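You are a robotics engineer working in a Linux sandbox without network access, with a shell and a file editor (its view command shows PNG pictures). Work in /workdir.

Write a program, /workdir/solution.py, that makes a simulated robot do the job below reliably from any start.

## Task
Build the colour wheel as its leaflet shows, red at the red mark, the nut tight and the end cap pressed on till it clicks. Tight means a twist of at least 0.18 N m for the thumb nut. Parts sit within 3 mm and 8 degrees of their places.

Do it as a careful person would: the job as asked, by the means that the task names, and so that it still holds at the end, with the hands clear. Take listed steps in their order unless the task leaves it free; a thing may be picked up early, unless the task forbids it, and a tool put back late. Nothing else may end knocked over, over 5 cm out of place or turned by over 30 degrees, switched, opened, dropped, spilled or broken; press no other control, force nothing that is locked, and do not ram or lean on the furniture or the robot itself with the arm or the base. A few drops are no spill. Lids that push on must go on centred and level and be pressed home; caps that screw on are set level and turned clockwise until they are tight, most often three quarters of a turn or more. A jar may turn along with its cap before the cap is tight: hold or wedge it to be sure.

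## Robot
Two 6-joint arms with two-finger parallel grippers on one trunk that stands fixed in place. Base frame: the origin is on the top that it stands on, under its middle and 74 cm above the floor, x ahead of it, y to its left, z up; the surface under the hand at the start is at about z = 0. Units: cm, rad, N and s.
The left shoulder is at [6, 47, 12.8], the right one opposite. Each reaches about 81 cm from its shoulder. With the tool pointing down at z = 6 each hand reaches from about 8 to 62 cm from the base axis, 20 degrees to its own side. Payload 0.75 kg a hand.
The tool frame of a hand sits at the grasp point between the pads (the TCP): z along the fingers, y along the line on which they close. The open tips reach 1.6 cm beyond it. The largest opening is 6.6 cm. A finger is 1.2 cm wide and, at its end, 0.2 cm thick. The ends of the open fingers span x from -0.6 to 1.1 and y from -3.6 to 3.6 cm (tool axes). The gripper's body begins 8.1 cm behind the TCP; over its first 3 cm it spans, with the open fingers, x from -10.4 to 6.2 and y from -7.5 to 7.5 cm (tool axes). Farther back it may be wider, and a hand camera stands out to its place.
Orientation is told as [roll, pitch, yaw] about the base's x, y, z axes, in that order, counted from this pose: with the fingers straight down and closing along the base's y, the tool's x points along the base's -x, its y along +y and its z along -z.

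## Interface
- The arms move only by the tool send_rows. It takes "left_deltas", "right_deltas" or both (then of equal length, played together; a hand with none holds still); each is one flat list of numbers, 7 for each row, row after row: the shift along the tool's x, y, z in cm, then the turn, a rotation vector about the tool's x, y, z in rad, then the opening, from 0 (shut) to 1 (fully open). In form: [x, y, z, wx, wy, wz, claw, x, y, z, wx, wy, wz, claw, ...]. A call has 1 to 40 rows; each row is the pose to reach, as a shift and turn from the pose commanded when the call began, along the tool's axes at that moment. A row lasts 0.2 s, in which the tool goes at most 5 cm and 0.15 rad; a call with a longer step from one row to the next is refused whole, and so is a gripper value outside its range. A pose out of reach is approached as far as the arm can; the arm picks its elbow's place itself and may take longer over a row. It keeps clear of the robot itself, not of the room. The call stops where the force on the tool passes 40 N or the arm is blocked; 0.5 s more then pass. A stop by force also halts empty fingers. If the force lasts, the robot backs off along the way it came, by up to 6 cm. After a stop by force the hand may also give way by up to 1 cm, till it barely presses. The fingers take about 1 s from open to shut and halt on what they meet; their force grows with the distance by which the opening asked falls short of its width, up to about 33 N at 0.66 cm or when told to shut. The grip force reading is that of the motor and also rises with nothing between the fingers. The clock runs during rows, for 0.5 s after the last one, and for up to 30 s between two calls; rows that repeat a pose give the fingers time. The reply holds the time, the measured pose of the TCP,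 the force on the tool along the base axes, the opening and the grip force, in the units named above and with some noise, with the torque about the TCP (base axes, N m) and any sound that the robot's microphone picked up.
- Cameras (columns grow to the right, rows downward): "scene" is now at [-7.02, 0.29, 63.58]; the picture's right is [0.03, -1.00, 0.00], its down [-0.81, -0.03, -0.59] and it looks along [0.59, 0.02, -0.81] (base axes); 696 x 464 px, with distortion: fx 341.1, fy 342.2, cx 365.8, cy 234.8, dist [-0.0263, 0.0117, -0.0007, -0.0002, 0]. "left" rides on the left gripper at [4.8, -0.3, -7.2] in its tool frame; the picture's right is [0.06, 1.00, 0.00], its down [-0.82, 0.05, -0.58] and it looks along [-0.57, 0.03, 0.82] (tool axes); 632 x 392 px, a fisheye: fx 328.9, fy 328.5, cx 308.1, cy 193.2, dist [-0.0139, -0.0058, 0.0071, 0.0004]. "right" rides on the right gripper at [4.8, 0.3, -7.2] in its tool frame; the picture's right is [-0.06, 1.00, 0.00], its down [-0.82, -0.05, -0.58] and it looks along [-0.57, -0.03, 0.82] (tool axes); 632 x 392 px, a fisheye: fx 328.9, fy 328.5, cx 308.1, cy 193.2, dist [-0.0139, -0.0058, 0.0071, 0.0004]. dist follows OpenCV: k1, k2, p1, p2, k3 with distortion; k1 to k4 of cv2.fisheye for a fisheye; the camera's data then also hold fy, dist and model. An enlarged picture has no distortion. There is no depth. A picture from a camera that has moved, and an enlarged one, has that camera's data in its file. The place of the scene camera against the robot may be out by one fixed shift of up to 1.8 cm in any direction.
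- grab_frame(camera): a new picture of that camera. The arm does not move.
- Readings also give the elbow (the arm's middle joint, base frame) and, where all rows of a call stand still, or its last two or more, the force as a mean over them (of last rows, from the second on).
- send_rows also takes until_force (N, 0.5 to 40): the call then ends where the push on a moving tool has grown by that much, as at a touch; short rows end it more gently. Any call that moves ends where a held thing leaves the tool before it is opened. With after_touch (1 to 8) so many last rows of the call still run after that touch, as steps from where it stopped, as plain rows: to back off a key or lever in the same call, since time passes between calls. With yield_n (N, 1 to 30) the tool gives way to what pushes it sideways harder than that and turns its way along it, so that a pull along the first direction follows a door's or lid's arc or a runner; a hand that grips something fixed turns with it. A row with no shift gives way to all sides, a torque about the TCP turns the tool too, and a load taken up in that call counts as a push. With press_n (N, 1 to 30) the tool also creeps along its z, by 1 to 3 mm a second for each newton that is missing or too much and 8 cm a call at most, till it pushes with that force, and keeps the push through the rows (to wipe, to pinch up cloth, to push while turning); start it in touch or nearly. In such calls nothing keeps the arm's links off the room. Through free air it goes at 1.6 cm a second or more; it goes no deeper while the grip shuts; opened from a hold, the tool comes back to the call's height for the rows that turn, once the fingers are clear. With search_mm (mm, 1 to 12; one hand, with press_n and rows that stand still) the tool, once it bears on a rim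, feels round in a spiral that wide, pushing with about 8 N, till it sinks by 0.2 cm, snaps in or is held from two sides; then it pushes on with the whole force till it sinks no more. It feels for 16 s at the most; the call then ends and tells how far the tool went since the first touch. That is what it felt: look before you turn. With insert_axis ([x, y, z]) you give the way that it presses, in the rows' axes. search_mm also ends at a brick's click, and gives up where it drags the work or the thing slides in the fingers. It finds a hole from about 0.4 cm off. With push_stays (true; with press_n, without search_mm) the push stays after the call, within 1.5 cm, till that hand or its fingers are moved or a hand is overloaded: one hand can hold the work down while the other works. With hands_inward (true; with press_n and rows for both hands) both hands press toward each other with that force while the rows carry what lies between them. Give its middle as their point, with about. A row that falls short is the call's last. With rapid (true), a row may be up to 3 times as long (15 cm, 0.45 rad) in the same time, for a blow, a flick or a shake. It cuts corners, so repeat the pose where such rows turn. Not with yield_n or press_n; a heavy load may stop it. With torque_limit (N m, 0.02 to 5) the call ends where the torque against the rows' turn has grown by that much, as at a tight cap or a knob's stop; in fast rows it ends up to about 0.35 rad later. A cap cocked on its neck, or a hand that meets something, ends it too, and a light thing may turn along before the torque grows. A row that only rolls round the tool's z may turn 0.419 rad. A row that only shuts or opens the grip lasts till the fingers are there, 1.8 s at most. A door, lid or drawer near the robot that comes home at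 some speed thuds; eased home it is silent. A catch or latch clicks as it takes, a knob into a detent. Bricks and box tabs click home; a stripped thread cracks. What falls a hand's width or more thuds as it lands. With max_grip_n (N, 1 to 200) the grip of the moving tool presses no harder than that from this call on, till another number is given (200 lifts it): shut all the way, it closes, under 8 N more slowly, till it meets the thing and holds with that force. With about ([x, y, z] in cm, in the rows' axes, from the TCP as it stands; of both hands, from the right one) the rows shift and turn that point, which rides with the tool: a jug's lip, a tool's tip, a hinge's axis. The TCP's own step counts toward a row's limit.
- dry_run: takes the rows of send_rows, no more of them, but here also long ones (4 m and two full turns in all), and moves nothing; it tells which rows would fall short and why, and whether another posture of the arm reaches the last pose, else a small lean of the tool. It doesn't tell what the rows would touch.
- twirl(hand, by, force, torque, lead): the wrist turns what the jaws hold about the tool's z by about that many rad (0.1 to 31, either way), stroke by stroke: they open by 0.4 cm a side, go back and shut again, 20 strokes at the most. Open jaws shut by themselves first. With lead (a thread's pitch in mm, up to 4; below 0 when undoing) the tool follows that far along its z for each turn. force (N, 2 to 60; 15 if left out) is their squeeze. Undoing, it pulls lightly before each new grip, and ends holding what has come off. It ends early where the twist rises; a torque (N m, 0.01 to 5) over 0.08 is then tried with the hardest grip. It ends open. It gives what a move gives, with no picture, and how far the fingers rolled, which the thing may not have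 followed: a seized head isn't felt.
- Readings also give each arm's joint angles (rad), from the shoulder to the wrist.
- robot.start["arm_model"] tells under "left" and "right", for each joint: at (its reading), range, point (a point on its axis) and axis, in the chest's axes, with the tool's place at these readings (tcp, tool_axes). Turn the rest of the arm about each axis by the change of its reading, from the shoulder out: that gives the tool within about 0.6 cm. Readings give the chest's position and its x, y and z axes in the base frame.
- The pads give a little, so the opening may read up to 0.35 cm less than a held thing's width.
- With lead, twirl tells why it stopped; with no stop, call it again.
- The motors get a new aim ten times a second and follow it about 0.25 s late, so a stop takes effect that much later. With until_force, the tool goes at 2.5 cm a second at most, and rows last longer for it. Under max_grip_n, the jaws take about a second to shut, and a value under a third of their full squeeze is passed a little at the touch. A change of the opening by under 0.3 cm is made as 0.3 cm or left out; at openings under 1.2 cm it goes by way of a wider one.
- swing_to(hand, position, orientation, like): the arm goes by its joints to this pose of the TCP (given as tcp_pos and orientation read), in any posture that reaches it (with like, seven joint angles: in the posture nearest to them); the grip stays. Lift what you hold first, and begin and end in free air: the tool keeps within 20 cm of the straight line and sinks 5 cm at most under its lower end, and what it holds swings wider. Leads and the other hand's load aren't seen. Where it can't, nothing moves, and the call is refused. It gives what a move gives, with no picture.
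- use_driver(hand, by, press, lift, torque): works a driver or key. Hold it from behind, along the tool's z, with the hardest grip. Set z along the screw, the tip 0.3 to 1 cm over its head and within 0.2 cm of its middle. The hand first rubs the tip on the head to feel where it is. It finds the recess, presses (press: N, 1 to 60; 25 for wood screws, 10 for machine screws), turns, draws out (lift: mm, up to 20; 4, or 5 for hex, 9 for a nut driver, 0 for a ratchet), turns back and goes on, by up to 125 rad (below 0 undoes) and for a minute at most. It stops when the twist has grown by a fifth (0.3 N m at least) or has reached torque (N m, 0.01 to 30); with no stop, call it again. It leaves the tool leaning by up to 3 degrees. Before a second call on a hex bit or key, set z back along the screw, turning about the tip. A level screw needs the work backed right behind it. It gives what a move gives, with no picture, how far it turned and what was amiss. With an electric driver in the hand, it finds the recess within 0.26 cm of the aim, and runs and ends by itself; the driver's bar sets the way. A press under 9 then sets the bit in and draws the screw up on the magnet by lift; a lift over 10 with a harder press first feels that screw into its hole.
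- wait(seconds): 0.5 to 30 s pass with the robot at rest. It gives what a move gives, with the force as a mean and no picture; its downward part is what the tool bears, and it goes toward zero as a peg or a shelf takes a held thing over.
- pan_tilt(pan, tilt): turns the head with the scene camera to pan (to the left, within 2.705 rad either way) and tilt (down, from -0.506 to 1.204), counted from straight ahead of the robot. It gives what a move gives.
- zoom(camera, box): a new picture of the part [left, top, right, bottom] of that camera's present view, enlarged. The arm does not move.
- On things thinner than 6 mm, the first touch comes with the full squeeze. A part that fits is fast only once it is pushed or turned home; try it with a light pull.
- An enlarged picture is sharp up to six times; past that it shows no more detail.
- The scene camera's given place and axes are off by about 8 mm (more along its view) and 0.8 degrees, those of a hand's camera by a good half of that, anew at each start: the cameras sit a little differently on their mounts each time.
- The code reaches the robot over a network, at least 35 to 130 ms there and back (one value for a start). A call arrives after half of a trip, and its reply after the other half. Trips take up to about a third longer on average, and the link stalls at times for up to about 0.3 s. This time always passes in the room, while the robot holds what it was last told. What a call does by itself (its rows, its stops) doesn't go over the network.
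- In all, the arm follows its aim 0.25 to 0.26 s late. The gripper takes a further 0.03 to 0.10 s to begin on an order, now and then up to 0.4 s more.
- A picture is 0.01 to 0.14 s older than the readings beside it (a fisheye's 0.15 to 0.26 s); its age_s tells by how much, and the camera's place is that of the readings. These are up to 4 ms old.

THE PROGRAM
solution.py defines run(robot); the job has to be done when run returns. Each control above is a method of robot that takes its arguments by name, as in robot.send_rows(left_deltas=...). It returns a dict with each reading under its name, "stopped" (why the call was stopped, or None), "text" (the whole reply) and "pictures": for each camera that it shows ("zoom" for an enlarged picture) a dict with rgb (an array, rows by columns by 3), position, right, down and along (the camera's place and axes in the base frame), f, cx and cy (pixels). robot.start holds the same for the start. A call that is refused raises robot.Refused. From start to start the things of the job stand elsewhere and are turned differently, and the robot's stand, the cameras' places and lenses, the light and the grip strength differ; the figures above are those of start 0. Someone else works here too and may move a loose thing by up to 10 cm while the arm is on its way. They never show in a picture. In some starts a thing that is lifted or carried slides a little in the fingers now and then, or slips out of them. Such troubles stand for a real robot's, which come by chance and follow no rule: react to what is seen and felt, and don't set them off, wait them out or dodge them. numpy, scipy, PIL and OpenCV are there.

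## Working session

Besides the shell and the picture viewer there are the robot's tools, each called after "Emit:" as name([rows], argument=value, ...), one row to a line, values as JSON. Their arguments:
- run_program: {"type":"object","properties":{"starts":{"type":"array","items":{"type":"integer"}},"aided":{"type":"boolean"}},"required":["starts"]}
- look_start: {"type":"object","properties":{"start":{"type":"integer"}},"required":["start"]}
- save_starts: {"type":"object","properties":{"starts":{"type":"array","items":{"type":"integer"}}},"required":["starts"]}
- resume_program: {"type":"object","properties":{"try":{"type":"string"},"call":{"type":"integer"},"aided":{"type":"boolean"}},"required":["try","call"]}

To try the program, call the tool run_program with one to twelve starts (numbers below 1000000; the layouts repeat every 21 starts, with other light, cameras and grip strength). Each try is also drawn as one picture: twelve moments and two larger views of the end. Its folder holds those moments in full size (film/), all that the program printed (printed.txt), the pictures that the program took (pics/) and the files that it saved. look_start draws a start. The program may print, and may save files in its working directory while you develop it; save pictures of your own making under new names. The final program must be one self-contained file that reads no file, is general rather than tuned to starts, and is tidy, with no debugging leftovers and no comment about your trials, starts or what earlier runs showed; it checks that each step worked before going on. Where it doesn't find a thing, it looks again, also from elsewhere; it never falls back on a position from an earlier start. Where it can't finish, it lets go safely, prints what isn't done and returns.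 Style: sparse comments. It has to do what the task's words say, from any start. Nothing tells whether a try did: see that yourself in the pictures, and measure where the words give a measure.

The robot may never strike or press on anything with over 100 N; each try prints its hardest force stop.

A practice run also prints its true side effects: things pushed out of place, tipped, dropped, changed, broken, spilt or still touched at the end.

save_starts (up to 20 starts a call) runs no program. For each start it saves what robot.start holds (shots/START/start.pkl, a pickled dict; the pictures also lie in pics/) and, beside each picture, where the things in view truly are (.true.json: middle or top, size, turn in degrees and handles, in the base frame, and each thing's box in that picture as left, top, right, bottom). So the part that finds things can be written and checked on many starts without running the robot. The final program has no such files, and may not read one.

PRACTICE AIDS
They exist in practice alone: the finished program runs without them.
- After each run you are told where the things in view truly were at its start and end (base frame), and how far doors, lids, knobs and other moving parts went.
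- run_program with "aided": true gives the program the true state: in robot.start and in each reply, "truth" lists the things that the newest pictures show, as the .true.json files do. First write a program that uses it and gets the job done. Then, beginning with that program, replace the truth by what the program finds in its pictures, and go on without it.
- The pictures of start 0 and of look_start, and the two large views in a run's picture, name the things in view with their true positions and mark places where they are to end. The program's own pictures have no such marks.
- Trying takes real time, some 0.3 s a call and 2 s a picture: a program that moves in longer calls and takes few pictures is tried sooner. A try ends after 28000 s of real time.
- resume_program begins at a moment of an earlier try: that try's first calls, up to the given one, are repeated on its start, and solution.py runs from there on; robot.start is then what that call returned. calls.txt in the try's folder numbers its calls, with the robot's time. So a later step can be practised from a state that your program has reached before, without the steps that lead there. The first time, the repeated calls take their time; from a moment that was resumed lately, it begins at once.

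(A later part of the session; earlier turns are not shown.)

Emit:
run_program(starts=[130,131,132,133,134,135,136,137,138,139,140,141])

```text
start 130: the program ran to its end; ended at 87 s after 24 calls; force stops 0; side effects: none; picture: runs/044_start130/film.png
truly, at the start (base frame, cm): red colour block middle [17.8, -16.3, 1.2], turned -37.0 degrees; orange colour block middle [33.5, -35.7, 1.7], turned -100.0 degrees; yellow colour block middle [23.2, 18.7, 1.7], turned 153.0 degrees; green colour block middle [48.0, 39.6, 1.7], turned 88.0 degrees; teal colour block middle [33.5, -23.7, 1.7], turned -82.0 degrees; blue colour block middle [25.5, 36.3, 1.7], turned -84.0 degrees; purple colour block middle [22.7, -32.9, 1.7], turned 108.0 degrees; pink colour block middle [33.7, 23.5, 1.7], turned 142.0 degrees; white shade block middle [41.9, 22.3, 2.3], turned -96.0 degrees; grey shade block middle [45.7, -34.6, 2.3], turned 99.0 degrees; black shade block middle [41.4, 35.3, 2.3], turned -86.0 degrees; brown shade block middle [41.9, -21.7, 2.3], turned -83.0 degrees; wooden hub middle [51.5, 21.2, 2.8], turned -178.0 degrees; pointer middle [48.0, 9.3, 1.3], turned -107.0 degrees; steel collar middle [48.7, -10.5, 1.3], turned -124.0 degrees; thumb nut middle [51.3, -19.7, 1.6], turned -90.0 degrees
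truly, at the end (base frame, cm): red colour block middle [17.8, -16.3, 1.2], turned -37.0 degrees; orange colour block middle [33.5, -35.7, 1.7], turned -100.0 degrees; yellow colour block middle [23.2, 18.7, 1.7], turned 153.0 degrees; green colour block middle [48.0, 39.6, 1.7], turned 88.0 degrees; teal colour block middle [33.5, -23.7, 1.7], turned -82.0 degrees; blue colour block middle [25.5, 36.3, 1.7], turned -84.0 degrees; purple colour block middle [22.7, -32.9, 1.7], turned 108.0 degrees; pink colour block middle [33.7, 23.5, 1.7], turned 142.0 degrees; white shade block middle [41.9, 22.3, 2.3], turned -96.0 degrees; grey shade block middle [45.7, -34.6, 2.3], turned 99.0 degrees; black shade block middle [41.4, 35.3, 2.3], turned -86.0 degrees; brown shade block middle [41.9, -21.7, 2.3], turned -83.0 degrees; wooden hub middle [51.5, 21.2, 2.8], turned -178.0 degrees; pointer middle [48.0, 9.3, 1.3], turned -107.0 degrees; steel collar middle [48.7, -10.5, 1.3], turned -124.0 degrees; thumb nut middle [51.3, -19.7, 1.6], turned -90.0 degrees
Trying again: the wheel's base was not found
Trying again: the wheel's base was not found
Trying again: the wheel's base was not found
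Giving up: the arms could not be calibrated
Not done: red block, orange block, yellow block, green block, teal block, blue block, purple block, pink block, white block, grey block, black block, brown block, hub, pointer, collar, thumb nut, end cap

start 131: the program ran to its end; ended at 1288 s after 686 calls; force stops 0; side effects: none; picture: runs/044_start131/film.png
truly, at the start (base frame, cm): red colour block middle [18.9, -22.2, 1.3], turned -139.0 degrees; orange colour block middle [49.3, -44.6, 1.7], turned -176.0 degrees; yellow colour block middle [17.3, 11.7, 1.2], turned -38.0 degrees; green colour block middle [33.3, 21.2, 1.7], turned -45.0 degrees; teal colour block middle [33.5, -28.7, 1.7], turned -82.0 degrees; blue colour block middle [17.8, 31.0, 1.2], turned -60.0 degrees; purple colour block middle [26.7, -38.8, 1.7], turned 178.0 degrees; pink colour block middle [33.5, 31.3, 1.7], turned -95.0 degrees; white shade block middle [46.6, 12.4, 2.3], turned 157.0 degrees; grey shade block middle [48.4, -37.0, 2.3], turned 46.0 degrees; black shade block middle [47.1, 27.2, 2.3], turned 148.0 degrees; brown shade block middle [41.9, -26.7, 2.3], turned -83.0 degrees; wooden hub middle [34.3, 9.7, 2.8], turned 93.0 degrees; pointer middle [47.2, -0.3, 1.3], turned 91.0 degrees; steel collar middle [45.5, -18.4, 1.3], turned 41.0 degrees; thumb nut middle [51.4, -26.8, 1.6], turned 136.0 degrees
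truly, at the end (base frame, cm): red colour block middle [39.6, -5.4, 3.5], turned -90.0 degrees; orange colour block middle [37.4, -10.5, 3.5], turned -135.0 degrees; yellow colour block middle [32.3, -12.6, 3.5], turned 180.0 degrees; green colour block middle [27.2, -10.5, 3.5], turned 135.0 degrees; teal colour block middle [25.1, -5.4, 3.5], turned 89.0 degrees; blue colour block middle [27.2, -0.3, 3.5], turned 45.0 degrees; purple colour block middle [32.3, 1.8, 3.5], turned 0.0 degrees; pink colour block middle [37.5, -0.2, 3.5], turned -45.0 degrees; white shade block middle [35.8, -5.4, 4.1], turned -91.0 degrees; grey shade block middle [32.4, -8.8, 4.1], turned -179.0 degrees; black shade block middle [28.9, -5.4, 4.1], turned 90.0 degrees; brown shade block middle [32.3, -1.9, 4.1], turned 0.0 degrees; wooden hub middle [32.3, -5.3, 4.6], turned 85.0 degrees; pointer middle [32.4, -5.3, 6.9], turned 0.0 degrees; steel collar middle [32.3, -5.4, 7.7], turned 25.0 degrees; thumb nut middle [32.3, -5.4, 8.8], turned 66.0 degrees
Fitted: red block
Fitted: orange block
Fitted: yellow block
Fitted: green block
Fitted: teal block
Fitted: blue block
Fitted: purple block
Fitted: pink block
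Fitted: white block
Fitted: grey block
Fitted: black block
Fitted: brown block
Fitted: hub
Fitted: pointer
Fitted: collar
Fitted: thumb nut
Fitted: end cap
Done: the nut held a twist of 0.28 N m and the end cap clicked.

start 132: the program ran to its end; ended at 1391 s after 758 calls; force stops 0; side effects: none; picture: runs/044_start132/film.png
truly, at the start (base frame, cm): red colour block middle [23.5, -21.3, 1.7], turned -126.0 degrees; orange colour block middle [41.2, -43.1, 1.7], turned 154.0 degrees; yellow colour block middle [11.4, 22.0, 0.8], turned -66.0 degrees; green colour block middle [48.7, 35.9, 1.7], turned 125.0 degrees; teal colour block middle [33.5, -28.7, 1.7], turned -82.0 degrees; blue colour block middle [11.5, -4.1, 0.8], turned 8.0 degrees; purple colour block middle [18.7, -38.6, 1.3], turned -54.0 degrees; pink colour block middle [33.1, 36.6, 1.7], turned 177.0 degrees; white shade block middle [41.9, 17.3, 2.3], turned -96.0 degrees; grey shade block middle [51.0, -42.0, 2.3], turned -75.0 degrees; black shade block middle [39.5, 26.0, 2.3], turned 149.0 degrees; brown shade block middle [41.9, -26.7, 2.3], turned -83.0 degrees; wooden hub middle [36.5, 12.5, 2.8], turned 86.0 degrees; pointer middle [50.8, -6.1, 1.3], turned -101.0 degrees; steel collar middle [47.1, -18.9, 1.3], turned 124.0 degrees; thumb nut middle [49.7, -25.2, 1.6], turned -90.0 degrees
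truly, at the end (base frame, cm): red colour block middle [39.6, -4.7, 3.5], turned -90.0 degrees; orange colour block middle [37.4, -9.8, 3.5], turned -135.0 degrees; yellow colour block middle [32.3, -12.0, 3.5], turned 180.0 degrees; green colour block middle [27.2, -9.9, 3.5], turned 135.0 degrees; teal colour block middle [25.1, -4.8, 3.5], turned 89.0 degrees; blue colour block middle [27.2, 0.4, 3.5], turned 45.0 degrees; purple colour block middle [32.3, 2.5, 3.5], turned 0.0 degrees; pink colour block middle [37.5, 0.4, 3.5], turned -44.0 degrees; white shade block middle [35.8, -4.7, 4.1], turned -91.0 degrees; grey shade block middle [32.3, -8.1, 4.1], turned -180.0 degrees; black shade block middle [28.9, -4.7, 4.1], turned 90.0 degrees; brown shade block middle [32.4, -1.3, 4.1], turned 0.0 degrees; wooden hub middle [32.3, -4.7, 4.6], turned 71.0 degrees; pointer middle [32.4, -4.8, 6.9], turned 180.0 degrees; steel collar middle [32.4, -4.7, 7.7], turned 96.0 degrees; thumb nut middle [32.3, -4.7, 8.8], turned -145.0 degrees
Fitted: red block
Trying again: a part slipped out of the right hand
Fitted: orange block
Fitted: yellow block
Fitted: green block
Fitted: teal block
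Fitted: blue block
Fitted: purple block
Fitted: pink block
Fitted: white block
Fitted: grey block
Fitted: black block
Fitted: brown block
Fitted: hub
Fitted: pointer
Fitted: collar
Fitted: thumb nut
Fitted: end cap
Done: the nut held a twist of 0.29 N m and the end cap clicked.

start 133: the program ran to its end; ended at 1329 s after 736 calls; force stops 0; side effects: none; picture: runs/044_start133/film.png
truly, at the start (base frame, cm): red colour block middle [18.6, -38.3, 1.3], turned 114.0 degrees; orange colour block middle [42.3, -36.2, 1.7], turned -48.0 degrees; yellow colour block middle [24.9, 31.5, 1.7], turned 5.0 degrees; green colour block middle [33.5, 19.3, 1.7], turned -80.0 degrees; teal colour block middle [33.5, -28.7, 1.7], turned -82.0 degrees; blue colour block middle [9.8, 21.8, 0.8], turned 76.0 degrees; purple colour block middle [7.9, -12.9, 0.8], turned -120.0 degrees; pink colour block middle [40.1, 28.3, 1.7], turned -90.0 degrees; white shade block middle [41.3, 15.2, 2.3], turned -109.0 degrees; grey shade block middle [42.9, -45.6, 2.3], turned -93.0 degrees; black shade block middle [48.0, 27.8, 2.3], turned 69.0 degrees; brown shade block middle [43.3, -22.2, 2.3], turned -109.0 degrees; wooden hub middle [50.0, 11.3, 2.8], turned 89.0 degrees; pointer middle [49.2, -4.7, 1.3], turned -87.0 degrees; steel collar middle [51.8, -17.7, 1.3], turned 121.0 degrees; thumb nut middle [49.7, -25.2, 1.6], turned -90.0 degrees
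truly, at the end (base frame, cm): red colour block middle [39.7, -4.7, 3.5], turned -90.0 degrees; orange colour block middle [37.7, -9.8, 3.5], turned -134.0 degrees; yellow colour block middle [32.6, -12.0, 3.5], turned -179.0 degrees; green colour block middle [27.4, -10.0, 3.5], turned 136.0 degrees; teal colour block middle [25.2, -4.8, 3.5], turned 91.0 degrees; blue colour block middle [27.3, 0.3, 3.5], turned 46.0 degrees; purple colour block middle [32.4, 2.5, 3.5], turned 1.0 degrees; pink colour block middle [37.5, 0.5, 3.5], turned -45.0 degrees; white shade block middle [35.9, -4.7, 4.1], turned -89.0 degrees; grey shade block middle [32.5, -8.2, 4.1], turned -178.0 degrees; black shade block middle [29.0, -4.8, 4.1], turned 90.0 degrees; brown shade block middle [32.4, -1.3, 4.1], turned 2.0 degrees; wooden hub middle [32.5, -4.8, 4.6], turned 89.0 degrees; pointer middle [32.5, -4.8, 6.9], turned -179.0 degrees; steel collar middle [32.5, -4.7, 7.7], turned 98.0 degrees; thumb nut middle [32.4, -4.8, 8.8], turned -147.0 degrees
Fitted: red block
Fitted: orange block
Fitted: yellow block
Fitted: green block
Fitted: teal block
Fitted: blue block
Fitted: purple block
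Fitted: pink block
Fitted: white block
Fitted: grey block
Fitted: black block
Fitted: brown block
Fitted: hub
Fitted: pointer
Fitted: collar
Fitted: thumb nut
Fitted: end cap
Done: the nut held a twist of 0.34 N m and the end cap clicked.

start 134: the program ran to its end; ended at 1295 s after 675 calls; force stops 0; side effects: none; picture: runs/044_start134/film.png
truly, at the start (base frame, cm): red colour block middle [21.2, -31.5, 1.7], turned -66.0 degrees; orange colour block middle [33.5, -40.7, 1.7], turned -100.0 degrees; yellow colour block middle [18.9, 22.4, 1.4], turned 2.0 degrees; green colour block middle [33.5, 19.3, 1.7], turned -80.0 degrees; teal colour block middle [33.5, -28.7, 1.7], turned -82.0 degrees; blue colour block middle [19.5, 30.1, 1.4], turned 10.0 degrees; purple colour block middle [21.8, -39.7, 1.7], turned 171.0 degrees; pink colour block middle [33.6, 32.7, 1.7], turned -11.0 degrees; white shade block middle [43.5, 11.3, 2.3], turned -83.0 degrees; grey shade block middle [44.3, -36.7, 2.3], turned -67.0 degrees; black shade block middle [48.5, 33.9, 2.3], turned -151.0 degrees; brown shade block middle [41.9, -26.7, 2.3], turned -83.0 degrees; wooden hub middle [48.7, 9.8, 2.8], turned -90.0 degrees; pointer middle [49.2, -4.7, 1.3], turned -87.0 degrees; steel collar middle [49.1, -16.8, 1.3], turned -97.0 degrees; thumb nut middle [51.0, -27.0, 1.6], turned 155.0 degrees
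truly, at the end (base frame, cm): red colour block middle [39.8, -4.4, 3.5], turned -88.0 degrees; orange colour block middle [37.9, -9.5, 3.5], turned -133.0 degrees; yellow colour block middle [32.8, -11.8, 3.5], turned -178.0 degrees; green colour block middle [27.6, -9.9, 3.5], turned 137.0 degrees; teal colour block middle [25.3, -4.9, 3.5], turned 92.0 degrees; blue colour block middle [27.3, 0.3, 3.5], turned 47.0 degrees; purple colour block middle [32.4, 2.6, 3.5], turned 2.0 degrees; pink colour block middle [37.6, 0.6, 3.5], turned -43.0 degrees; white shade block middle [36.0, -4.5, 4.1], turned -89.0 degrees; grey shade block middle [32.7, -8.1, 4.1], turned -178.0 degrees; black shade block middle [29.1, -4.8, 4.1], turned 92.0 degrees; brown shade block middle [32.5, -1.2, 4.1], turned 2.0 degrees; wooden hub middle [32.5, -4.6, 4.6], turned -88.0 degrees; pointer middle [32.6, -4.7, 6.9], turned -178.0 degrees; steel collar middle [32.6, -4.6, 7.7], turned -124.0 degrees; thumb nut middle [32.6, -4.6, 8.8], turned 108.0 degrees
Fitted: red block
Fitted: orange block
Fitted: yellow block
Fitted: green block
Fitted: teal block
Fitted: blue block
Fitted: purple block
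Fitted: pink block
Fitted: white block
Fitted: grey block
Fitted: black block
Fitted: brown block
Fitted: hub
Fitted: pointer
Fitted: collar
Fitted: thumb nut
Fitted: end cap
Done: the nut held a twist of 0.30 N m and the end cap clicked.

start 135: the program ran to its end; ended at 1367 s after 755 calls; force stops 0; side effects: none; picture: runs/044_start135/film.png
truly, at the start (base frame, cm): red colour block middle [25.5, -16.5, 1.7], turned 175.0 degrees; orange colour block middle [33.6, -41.3, 1.7], turned 142.0 degrees; yellow colour block middle [19.8, 23.3, 1.5], turned 141.0 degrees; green colour block middle [49.5, 36.1, 1.7], turned 79.0 degrees; teal colour block middle [33.1, -31.4, 1.7], turned -65.0 degrees; blue colour block middle [9.4, 33.2, 0.8], turned -175.0 degrees; purple colour block middle [14.5, -8.4, 0.8], turned -37.0 degrees; pink colour block middle [33.9, 34.1, 1.7], turned 102.0 degrees; white shade block middle [35.5, 21.4, 2.3], turned 127.0 degrees; grey shade block middle [46.3, -39.1, 2.3], turned -92.0 degrees; black shade block middle [41.4, 35.3, 2.3], turned -86.0 degrees; brown shade block middle [43.3, -19.7, 2.3], turned -117.0 degrees; wooden hub middle [47.0, 17.8, 2.8], turned 179.0 degrees; pointer middle [49.2, 0.3, 1.3], turned -87.0 degrees; steel collar middle [36.0, -15.9, 1.3], turned 60.0 degrees; thumb nut middle [49.7, -20.2, 1.6], turned -90.0 degrees
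truly, at the end (base frame, cm): red colour block middle [38.6, -1.5, 3.5], turned -91.0 degrees; orange colour block middle [36.4, -6.6, 3.5], turned -136.0 degrees; yellow colour block middle [31.2, -8.6, 3.5], turned 179.0 degrees; green colour block middle [26.2, -6.4, 3.5], turned 134.0 degrees; teal colour block middle [24.2, -1.3, 3.5], turned 90.0 degrees; blue colour block middle [26.4, 3.8, 3.5], turned 44.0 degrees; purple colour block middle [31.6, 5.8, 3.5], turned -1.0 degrees; pink colour block middle [36.6, 3.6, 3.5], turned -46.0 degrees; white shade block middle [34.8, -1.4, 4.1], turned -91.0 degrees; grey shade block middle [31.4, -4.9, 4.1], turned 179.0 degrees; black shade block middle [28.0, -1.3, 4.1], turned 89.0 degrees; brown shade block middle [31.5, 2.0, 4.1], turned -1.0 degrees; wooden hub middle [31.5, -1.4, 4.6], turned -47.0 degrees; pointer middle [31.5, -1.4, 6.9], turned -2.0 degrees; steel collar middle [31.4, -1.4, 7.7], turned 74.0 degrees; thumb nut middle [31.4, -1.4, 8.8], turned 138.0 degrees
Fitted: red block
Fitted: orange block
Fitted: yellow block
Fitted: green block
Fitted: teal block
Fitted: blue block
Fitted: purple block
Fitted: pink block
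Fitted: white block
Fitted: grey block
Fitted: black block
Fitted: brown block
Fitted: hub
Fitted: pointer
Fitted: collar
Fitted: thumb nut
Fitted: end cap
Done: the nut held a twist of 0.32 N m and the end cap clicked.

start 136: the program ran to its end; ended at 1416 s after 780 calls; force stops 0; side effects: none; picture: runs/044_start136/film.png
truly, at the start (base frame, cm): red colour block middle [7.6, -27.3, 0.8], turned -37.0 degrees; orange colour block middle [34.3, -44.9, 1.7], turned -120.0 degrees; yellow colour block middle [22.5, 22.8, 1.7], turned -10.0 degrees; green colour block middle [33.5, 19.3, 1.7], turned -80.0 degrees; teal colour block middle [33.5, -28.7, 1.7], turned -82.0 degrees; blue colour block middle [6.6, 29.8, 0.8], turned -88.0 degrees; purple colour block middle [25.5, -40.7, 1.7], turned -85.0 degrees; pink colour block middle [33.2, 36.7, 1.7], turned 59.0 degrees; white shade block middle [43.4, 16.9, 2.3], turned -90.0 degrees; grey shade block middle [43.6, -36.5, 2.3], turned 72.0 degrees; black shade block middle [46.3, 36.3, 2.3], turned -141.0 degrees; brown shade block middle [41.9, -26.7, 2.3], turned -83.0 degrees; wooden hub middle [50.8, 12.6, 2.8], turned -58.0 degrees; pointer middle [49.2, -4.7, 1.3], turned -87.0 degrees; steel collar middle [51.6, -20.1, 1.3], turned 142.0 degrees; thumb nut middle [47.4, -25.2, 1.6], turned -170.0 degrees
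truly, at the end (base frame, cm): red colour block middle [39.4, -4.7, 3.5], turned -88.0 degrees; orange colour block middle [37.4, -9.8, 3.5], turned -133.0 degrees; yellow colour block middle [32.3, -12.1, 3.5], turned -178.0 degrees; green colour block middle [27.2, -10.1, 3.5], turned 137.0 degrees; teal colour block middle [24.9, -5.1, 3.5], turned 92.0 degrees; blue colour block middle [26.8, 0.0, 3.5], turned 47.0 degrees; purple colour block middle [31.8, 2.3, 3.5], turned 1.0 degrees; pink colour block middle [37.1, 0.3, 3.5], turned -43.0 degrees; white shade block middle [35.6, -4.7, 4.1], turned -88.0 degrees; grey shade block middle [32.3, -8.4, 4.1], turned -178.0 degrees; black shade block middle [28.7, -5.0, 4.1], turned 92.0 degrees; brown shade block middle [32.0, -1.5, 4.1], turned 2.0 degrees; wooden hub middle [32.2, -4.8, 4.6], turned -118.0 degrees; pointer middle [32.2, -4.8, 6.9], turned -178.0 degrees; steel collar middle [32.2, -4.9, 7.7], turned 115.0 degrees; thumb nut middle [32.1, -4.9, 8.8], turned 149.0 degrees
Fitted: red block
Fitted: orange block
Fitted: yellow block
Fitted: green block
Fitted: teal block
Fitted: blue block
Fitted: purple block
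Fitted: pink block
Fitted: white block
Trying again: the grey block is not where it was
Fitted: grey block
Fitted: black block
Fitted: brown block
Fitted: hub
Fitted: pointer
Fitted: collar
Fitted: thumb nut
Trying again: the end cap did not click
Fitted: end cap
Done: the nut held a twist of 0.32 N m and the end cap clicked.

start 137: the program ran to its end; ended at 1639 s after 938 calls; force stops 0; side effects: none; picture: runs/044_start137/film.png
truly, at the start (base frame, cm): red colour block middle [13.1, -4.0, 0.8], turned 140.0 degrees; orange colour block middle [33.4, -43.3, 1.7], turned 119.0 degrees; yellow colour block middle [22.0, 13.4, 1.7], turned -5.0 degrees; green colour block middle [33.5, 19.3, 1.7], turned -80.0 degrees; teal colour block middle [33.5, -28.7, 1.7], turned -82.0 degrees; blue colour block middle [22.4, 25.5, 1.7], turned -57.0 degrees; purple colour block middle [23.4, -34.4, 1.7], turned -141.0 degrees; pink colour block middle [33.8, 34.9, 1.7], turned 77.0 degrees; white shade block middle [42.5, 13.6, 2.3], turned -29.0 degrees; grey shade block middle [44.8, -40.3, 2.3], turned 40.0 degrees; black shade block middle [49.6, 30.3, 2.3], turned -74.0 degrees; brown shade block middle [41.7, -23.3, 2.3], turned -52.0 degrees; wooden hub middle [50.8, 10.3, 2.8], turned -125.0 degrees; pointer middle [49.2, -4.7, 1.3], turned -87.0 degrees; steel collar middle [51.8, -16.0, 1.3], turned 26.0 degrees; thumb nut middle [49.7, -25.2, 1.6], turned -90.0 degrees
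truly, at the end (base frame, cm): red colour block middle [39.3, -4.5, 3.5], turned -89.0 degrees; orange colour block middle [37.2, -9.6, 3.5], turned -134.0 degrees; yellow colour block middle [32.2, -11.8, 3.5], turned -178.0 degrees; green colour block middle [27.0, -9.8, 3.5], turned 136.0 degrees; teal colour block middle [24.8, -4.7, 3.5], turned 91.0 degrees; blue colour block middle [26.8, 0.4, 3.5], turned 46.0 degrees; purple colour block middle [31.9, 2.6, 3.5], turned 1.0 degrees; pink colour block middle [37.1, 0.6, 3.5], turned -44.0 degrees; white shade block middle [35.5, -4.5, 4.1], turned -89.0 degrees; grey shade block middle [32.1, -8.1, 4.1], turned -179.0 degrees; black shade block middle [28.6, -4.7, 4.1], turned 91.0 degrees; brown shade block middle [32.0, -1.1, 4.1], turned 1.0 degrees; wooden hub middle [32.0, -4.5, 4.6], turned -170.0 degrees; pointer middle [32.1, -4.7, 6.9], turned 179.0 degrees; steel collar middle [32.1, -4.6, 7.7], turned -16.0 degrees; thumb nut middle [32.1, -4.6, 8.8], turned -50.0 degrees
Fitted: red block
Fitted: orange block
Fitted: yellow block
Fitted: green block
Fitted: teal block
Fitted: blue block
Fitted: purple block
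Fitted: pink block
Trying again: the white block did not go onto its pegs
Fitted: white block
Trying again: the grey block is not where it was
Trying again: a part slipped out of the right hand
Fitted: grey block
Fitted: black block
Fitted: brown block
Fitted: hub
Fitted: pointer
Fitted: collar
Trying again: a part slipped out of the right hand
Fitted: thumb nut
Fitted: end cap
Done: the nut held a twist of 0.30 N m and the end cap clicked.

start 138: the program ran to its end; ended at 1516 s after 802 calls; force stops 0; side effects: none; picture: runs/044_start138/film.png
truly, at the start (base frame, cm): red colour block middle [22.3, -23.8, 1.7], turned 102.0 degrees; orange colour block middle [36.7, -47.4, 1.6], turned -105.0 degrees; yellow colour block middle [18.3, 16.2, 1.3], turned -15.0 degrees; green colour block middle [33.5, 19.3, 1.7], turned -80.0 degrees; teal colour block middle [33.5, -28.7, 1.7], turned -82.0 degrees; blue colour block middle [12.7, 27.5, 0.8], turned -36.0 degrees; purple colour block middle [25.1, -34.7, 1.7], turned 162.0 degrees; pink colour block middle [36.6, 38.2, 1.6], turned 51.0 degrees; white shade block middle [41.1, 10.1, 2.3], turned 14.0 degrees; grey shade block middle [45.1, -41.3, 2.3], turned -146.0 degrees; black shade block middle [47.0, 38.8, 2.0], turned -10.0 degrees; brown shade block middle [42.2, -23.7, 2.3], turned -96.0 degrees; wooden hub middle [49.7, 11.5, 2.8], turned -63.0 degrees; pointer middle [49.2, -4.7, 1.3], turned -87.0 degrees; steel collar middle [36.8, -18.3, 1.3], turned -113.0 degrees; thumb nut middle [50.1, -18.1, 1.6], turned -58.0 degrees
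truly, at the end (base frame, cm): red colour block middle [39.5, -4.8, 3.5], turned -90.0 degrees; orange colour block middle [37.4, -9.8, 3.5], turned -135.0 degrees; yellow colour block middle [32.3, -12.0, 3.5], turned -180.0 degrees; green colour block middle [27.1, -9.9, 3.5], turned 135.0 degrees; teal colour block middle [25.0, -4.8, 3.5], turned 90.0 degrees; blue colour block middle [27.1, 0.3, 3.5], turned 45.0 degrees; purple colour block middle [32.2, 2.4, 3.5], turned 1.0 degrees; pink colour block middle [37.3, 0.4, 3.5], turned -45.0 degrees; white shade block middle [35.7, -4.8, 4.1], turned -90.0 degrees; grey shade block middle [32.3, -8.2, 4.1], turned -179.0 degrees; black shade block middle [28.8, -4.8, 4.1], turned 90.0 degrees; brown shade block middle [32.2, -1.3, 4.1], turned 0.0 degrees; wooden hub middle [32.2, -4.7, 4.6], turned -98.0 degrees; pointer middle [32.2, -4.8, 6.9], turned -180.0 degrees; steel collar middle [32.2, -4.7, 7.7], turned -83.0 degrees; thumb nut middle [32.2, -4.8, 8.8], turned -121.0 degrees
Fitted: red block
Fitted: orange block
Trying again: the yellow block is not where it was
Fitted: yellow block
Fitted: green block
Fitted: teal block
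Fitted: blue block
Trying again: the purple block slid in the fingers
Fitted: purple block
Fitted: pink block
Fitted: white block
Fitted: grey block
Fitted: black block
Fitted: brown block
Fitted: hub
Fitted: pointer
Fitted: collar
Fitted: thumb nut
Fitted: end cap
Done: the nut held a twist of 0.29 N m and the end cap clicked.

start 139: the program ran to its end; ended at 1473 s after 824 calls; force stops 0; side effects: none; picture: runs/044_start139/film.png
truly, at the start (base frame, cm): red colour block middle [18.2, -21.3, 1.2], turned -19.0 degrees; orange colour block middle [38.2, -40.4, 1.7], turned -30.0 degrees; yellow colour block middle [18.1, 26.4, 1.3], turned 3.0 degrees; green colour block middle [33.1, 27.9, 1.7], turned -5.0 degrees; teal colour block middle [33.4, -27.6, 1.7], turned 28.0 degrees; blue colour block middle [19.2, 34.5, 1.4], turned -56.0 degrees; purple colour block middle [21.5, -30.4, 1.7], turned -165.0 degrees; pink colour block middle [34.3, 41.3, 1.7], turned -35.0 degrees; white shade block middle [41.9, 22.3, 2.3], turned -96.0 degrees; grey shade block middle [49.0, -39.5, 2.3], turned -129.0 degrees; black shade block middle [43.5, 33.5, 2.3], turned -72.0 degrees; brown shade block middle [44.2, -20.9, 2.3], turned 28.0 degrees; wooden hub middle [35.0, 16.0, 2.8], turned 119.0 degrees; pointer middle [49.9, 3.1, 1.3], turned 84.0 degrees; steel collar middle [34.6, -17.0, 1.3], turned 155.0 degrees; thumb nut middle [40.8, -14.0, 1.6], turned -29.0 degrees
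truly, at the end (base frame, cm): red colour block middle [40.1, -0.1, 3.5], turned -91.0 degrees; orange colour block middle [37.9, -5.2, 3.5], turned -136.0 degrees; yellow colour block middle [32.8, -7.2, 3.5], turned 179.0 degrees; green colour block middle [27.7, -4.9, 3.5], turned 134.0 degrees; teal colour block middle [25.6, 0.1, 3.5], turned 89.0 degrees; blue colour block middle [27.8, 5.2, 3.5], turned 44.0 degrees; purple colour block middle [33.0, 7.3, 3.5], turned -1.0 degrees; pink colour block middle [38.1, 5.1, 3.5], turned -46.0 degrees; white shade block middle [36.3, 0.0, 4.1], turned -91.0 degrees; grey shade block middle [32.8, -3.4, 4.1], turned 179.0 degrees; black shade block middle [29.4, 0.1, 4.1], turned 89.0 degrees; brown shade block middle [32.9, 3.5, 4.1], turned -1.0 degrees; wooden hub middle [32.9, 0.0, 4.6], turned -172.0 degrees; pointer middle [32.8, 0.1, 6.9], turned 179.0 degrees; steel collar middle [32.9, 0.0, 7.7], turned 109.0 degrees; thumb nut middle [32.9, 0.0, 8.8], turned -124.0 degrees
Fitted: red block
Fitted: orange block
Trying again: a part slipped out of the left hand
Trying again: the left hand can't reach its goal
Fitted: yellow block
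Fitted: green block
Trying again: the teal block slid in the fingers
Fitted: teal block
Trying again: the blue block slid in the fingers
Fitted: blue block
Fitted: purple block
Fitted: pink block
Fitted: white block
Fitted: grey block
Fitted: black block
Fitted: brown block
Fitted: hub
Fitted: pointer
Fitted: collar
Fitted: thumb nut
Fitted: end cap
Done: the nut held a twist of 0.32 N m and the end cap clicked.

start 140: the program ran to its end; ended at 1370 s after 761 calls; force stops 0; side effects: none; picture: runs/044_start140/film.png
truly, at the start (base frame, cm): red colour block middle [7.9, -24.9, 0.8], turned -82.0 degrees; orange colour block middle [33.7, -43.3, 1.7], turned 33.0 degrees; yellow colour block middle [21.1, 14.4, 1.7], turned 128.0 degrees; green colour block middle [48.9, 33.1, 1.7], turned -172.0 degrees; teal colour block middle [33.8, -32.8, 1.7], turned 84.0 degrees; blue colour block middle [10.6, 31.8, 0.8], turned -87.0 degrees; purple colour block middle [20.8, -39.6, 1.7], turned -163.0 degrees; pink colour block middle [33.5, 31.3, 1.7], turned -95.0 degrees; white shade block middle [41.5, 11.4, 2.3], turned -60.0 degrees; grey shade block middle [47.1, -40.9, 2.3], turned -169.0 degrees; black shade block middle [41.4, 30.3, 2.3], turned -86.0 degrees; brown shade block middle [41.9, -26.7, 2.3], turned -83.0 degrees; wooden hub middle [33.2, 13.1, 2.8], turned 6.0 degrees; pointer middle [49.2, -4.7, 1.3], turned -87.0 degrees; steel collar middle [35.0, -21.1, 1.3], turned 135.0 degrees; thumb nut middle [49.7, -25.2, 1.6], turned -90.0 degrees
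truly, at the end (base frame, cm): red colour block middle [39.6, -4.5, 3.5], turned -91.0 degrees; orange colour block middle [37.3, -9.6, 3.5], turned -136.0 degrees; yellow colour block middle [32.2, -11.6, 3.5], turned 179.0 degrees; green colour block middle [27.1, -9.4, 3.5], turned 134.0 degrees; teal colour block middle [25.1, -4.2, 3.5], turned 89.0 degrees; blue colour block middle [27.3, 0.9, 3.5], turned 44.0 degrees; purple colour block middle [32.5, 2.8, 3.5], turned -1.0 degrees; pink colour block middle [37.6, 0.6, 3.5], turned -46.0 degrees; white shade block middle [35.8, -4.4, 4.1], turned -92.0 degrees; grey shade block middle [32.3, -7.8, 4.1], turned 179.0 degrees; black shade block middle [28.9, -4.3, 4.1], turned 88.0 degrees; brown shade block middle [32.4, -1.0, 4.1], turned -1.0 degrees; wooden hub middle [32.3, -4.3, 4.6], turned 11.0 degrees; pointer middle [32.3, -4.4, 6.9], turned 180.0 degrees; steel collar middle [32.3, -4.4, 7.7], turned 167.0 degrees; thumb nut middle [32.3, -4.4, 8.8], turned -151.0 degrees
Fitted: red block
Fitted: orange block
Fitted: yellow block
Fitted: green block
Fitted: teal block
Fitted: blue block
Fitted: purple block
Fitted: pink block
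Trying again: the fingers did not get down beside the white block
Fitted: white block
Fitted: grey block
Fitted: black block
Trying again: a part slipped out of the right hand
Fitted: brown block
Fitted: hub
Fitted: pointer
Fitted: collar
Fitted: thumb nut
Fitted: end cap
Done: the nut held a twist of 0.35 N m and the end cap clicked.

start 141: the program ran to its end; ended at 1439 s after 763 calls; force stops 0; side effects: none; picture: runs/044_start141/film.png
truly, at the start (base frame, cm): red colour block middle [21.7, -29.3, 1.7], turned -40.0 degrees; orange colour block middle [36.5, -44.0, 1.7], turned -103.0 degrees; yellow colour block middle [23.8, 17.9, 1.7], turned -64.0 degrees; green colour block middle [33.5, 19.3, 1.7], turned -80.0 degrees; teal colour block middle [35.2, -32.8, 1.7], turned 26.0 degrees; blue colour block middle [6.7, 17.2, 0.8], turned 149.0 degrees; purple colour block middle [20.4, -39.5, 1.6], turned -33.0 degrees; pink colour block middle [33.5, 31.3, 1.7], turned -95.0 degrees; white shade block middle [36.2, 9.8, 2.3], turned 6.0 degrees; grey shade block middle [46.7, -34.1, 2.3], turned 2.0 degrees; black shade block middle [46.3, 35.9, 2.3], turned -125.0 degrees; brown shade block middle [47.7, -26.4, 2.3], turned -76.0 degrees; wooden hub middle [45.9, 13.7, 2.8], turned -20.0 degrees; pointer middle [49.2, -4.7, 1.3], turned -87.0 degrees; steel collar middle [39.8, -18.8, 1.3], turned 43.0 degrees; thumb nut middle [48.8, -19.1, 1.6], turned 95.0 degrees
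truly, at the end (base frame, cm): red colour block middle [39.2, -4.8, 3.5], turned -89.0 degrees; orange colour block middle [37.1, -10.0, 3.5], turned -134.0 degrees; yellow colour block middle [32.0, -12.1, 3.5], turned -179.0 degrees; green colour block middle [26.9, -10.1, 3.5], turned 136.0 degrees; teal colour block middle [24.7, -5.1, 3.5], turned 91.0 degrees; blue colour block middle [26.8, 0.1, 3.5], turned 46.0 degrees; purple colour block middle [31.8, 2.3, 3.5], turned 1.0 degrees; pink colour block middle [37.0, 0.3, 3.5], turned -44.0 degrees; white shade block middle [35.3, -4.9, 4.1], turned -89.0 degrees; grey shade block middle [32.0, -8.4, 4.1], turned -179.0 degrees; black shade block middle [28.5, -5.0, 4.1], turned 91.0 degrees; brown shade block middle [31.9, -1.5, 4.1], turned 0.0 degrees; wooden hub middle [31.9, -4.9, 4.6], turned -23.0 degrees; pointer middle [31.9, -4.9, 6.9], turned -179.0 degrees; steel collar middle [31.9, -5.0, 7.7], turned 60.0 degrees; thumb nut middle [31.9, -4.9, 8.8], turned 40.0 degrees
Fitted: red block
Fitted: orange block
Fitted: yellow block
Fitted: green block
Fitted: teal block
Fitted: blue block
Fitted: purple block
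Fitted: pink block
Fitted: white block
Fitted: grey block
Fitted: black block
Fitted: brown block
Fitted: hub
Fitted: pointer
Fitted: collar
Fitted: thumb nut
Fitted: end cap
Done: the nut held a twist of 0.29 N m and the end cap clicked.
```

```bash
cd /workdir/runs/044_start130; ls . pics; cat calls.txt | cut -c1-200; cd /workdir/dev; cat lib.py mt.py caps.py
```

```text
.:
calls.txt
film
film.png
pics
printed.txt
solution.py

pics:
000_left.json
000_left.png
000_right.json
000_right.png
000_scene.json
000_scene.png
005_scene.json
005_scene.png
008_scene.json
008_scene.png
011_scene.json
011_scene.png
016_scene.json
016_scene.png
019_scene.json
019_scene.png
022_scene.json
022_scene.png
027_scene.json
027_scene.png
030_scene.json
030_scene.png
033_scene.json
033_scene.png
1 2.7 s send_rows
2 7.5 s send_rows
3 8.6 s pan_tilt
4 8.7 s grab_frame
5 17.6 s pan_tilt
6 17.8 s grab_frame
7 25.9 s pan_tilt
8 26.0 s grab_frame
9 34.5 s send_rows
10 35.8 s send_rows
11 37.0 s pan_tilt
12 37.2 s grab_frame
13 46.2 s pan_tilt
14 46.3 s grab_frame
15 56.3 s pan_tilt
16 56.4 s grab_frame
17 65.6 s send_rows
18 66.9 s send_rows
19 68.2 s pan_tilt
20 68.3 s grab_frame
21 77.8 s pan_tilt
22 77.9 s grab_frame
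23 87.0 s pan_tilt
24 87.2 s grab_frame
import os,glob,json,pickle,sys
from PIL import Image
_d=os.path.dirname(os.path.abspath(__file__))
note=lambda *a:None
exec(compile(''.join(open(f).read() for f in sorted(glob.glob(_d+'/src/*.py'))),'sol','exec'))
np.set_printoptions(suppress=True,precision=3,linewidth=170)
def load(path):
    d=json.load(open(path+'.json')); d['rgb']=np.array(Image.open(path+'.png').convert('RGB')); return d
def draw(v,items,s=2,mask=True):
    im=v.image.copy()
    if mask: im[v.levels>=HIDDEN,2]+=50
    im=cv2.resize(np.clip(im,0,255).astype(np.uint8),None,fx=s,fy=s,interpolation=cv2.INTER_CUBIC)
    for T,P in items:
        for u in v.project(apply(T,P[:,:3])):
            cv2.circle(im,tuple(np.rint(((u+.5)*s-.5)*8).astype(int).tolist()),6,(0,255,0),-1,cv2.LINE_AA,3)
    return im
def grid(ims,cols,out='/tmp/a.png'):
    H=max(i.shape[0] for i in ims); W=max(i.shape[1] for i in ims); rows=-(-len(ims)//cols)
    o=np.zeros((rows*H,cols*W,3),np.uint8)
    for k,i in enumerate(ims): o[k//cols*H:k//cols*H+i.shape[0],k%cols*W:k%cols*W+i.shape[1]]=i
    Image.fromarray(o).save(out)
import types
def runlog(run): return pickle.load(open(f'{_d}/../runs/{run}/log.pkl','rb'))
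def view_of(run,call,d=None):
    d=d or runlog(run); calls=[d['call0']+i for i,l in enumerate(d['log'],1) if l[0] in('zoom','grab_frame')]
    fs=sorted(glob.glob(f'{_d}/../runs/{run}/pics/*.json'),key=lambda f:int(os.path.basename(f).split('_')[0])); f=fs[len(fs)-len(calls)+calls.index(call)][:-5]
    v=View(load(f)); v.__dict__.update(d['poses'].get(call,{}))
    if getattr(v,'mount',None) is not None: v.cover_fingers(inv(v.mount),v.width)
    return v
def table_of(d):
    t=Table.__new__(Table); t.__dict__.update(d["table"]); t.surface=t.floor; A=d["states"]["ready"]["arms"]; t.robot=[(FOOT,A[0]["base"])]+[(h,A[0]["base"]@pose(*a["shoulder"][:2])) for a in A for h in (MOUNT,SHOULDER)]; return t
def builder_of(run,tag,d=None):
    d=d or runlog(run); s=d['states'][tag]
    b=Builder.__new__(Builder); b.__dict__.update(s['b']); b.arms=[]
    for x in s['arms']:
        a=Arm.__new__(Arm); a.__dict__.update(x); a.setbacks=[]; b.arms.append(a)
    b.parts=leaflet(); b.held=b.grip=b.aim=None
    for p,l in zip(b.parts,s['lies']): p.lies=l
    b.placed=[b.parts[i] for i in s['placed']]; b.active=None
    t=b.table=Table.__new__(Table); t.__dict__.update(d['table']); A=b.arms
    t.robot=[(FOOT,A[0].base)]+[(h,A[0].base@pose(*a.shoulder[:2])) for a in A for h in (MOUNT,SHOULDER)]
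    return b
def crop(v,shape,T,half=60,s=3):
    Tc=inv(v.pose)@T; im=draw(v,[(Tc,shape.edges(v,Tc))],s,False); u=(v.project(Tc[:3,3])*s).astype(int); h=half*s
    return np.pad(im,((h,h),(h,h),(0,0)))[max(u[1],0):u[1]+2*h,max(u[0],0):u[0]+2*h]
import sys,glob,os
from PIL import Image, ImageDraw
d=sys.argv[1]; a,b=int(sys.argv[2]),int(sys.argv[3]); W,H=316,196
fs=[f for f in sorted(glob.glob('/workdir/runs/'+d+'/pics/*.png'),key=lambda f:int(os.path.basename(f).split('_')[0])) if a<=int(os.path.basename(f).split('_')[0])<=b]
o=Image.new('RGB',(W*5,H*(-(-len(fs)//5))))
for k,f in enumerate(fs):
    im=Image.open(f).convert('RGB').resize((W,H),Image.BICUBIC).point(lambda v:int(255*(v/255)**0.7))
    ImageDraw.Draw(im).text((4,4),os.path.basename(f),fill=(0,255,0)); o.paste(im,(k%5*W,k//5*H))
o.save('/tmp/a.png')
import sys,glob,os
from PIL import Image, ImageDraw
ds=sys.argv[1:]; W,H=400,330
o=Image.new('RGB',(W*4,H*(-(-len(ds)//4))))
for k,d in enumerate(ds):
    f=sorted(glob.glob(d+'/pics/*.png'),key=lambda f:int(os.path.basename(f).split('_')[0]))[-1]
    im=Image.open(f).convert('RGB').crop((190,0,430,198)).resize((W,H),Image.BICUBIC).point(lambda v:int(255*(v/255)**0.65))
    ImageDraw.Draw(im).text((4,4),os.path.basename(d),fill=(0,255,0)); o.paste(im,(k%4*W,k//4*H))
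o.save('/tmp/a.png')
```

View /workdir/runs/044_start130/pics/005_scene.png

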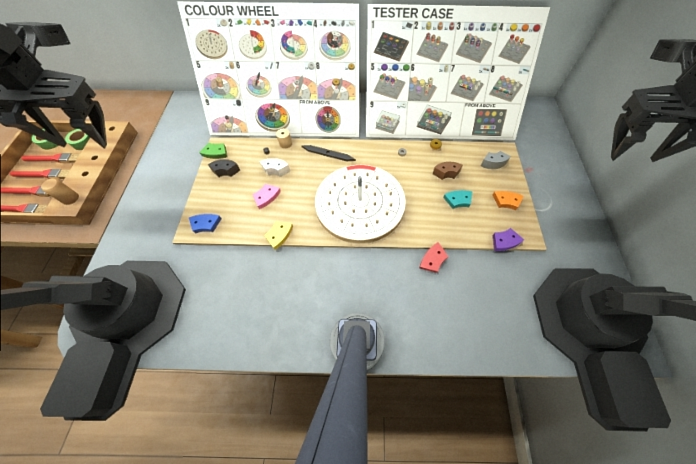

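```bash
cd /workdir/dev; python caps.py ../runs/044_start13[1-9] ../runs/044_start14*; cp /tmp/a.png /tmp/caps.png
```

```text
(no output)
```

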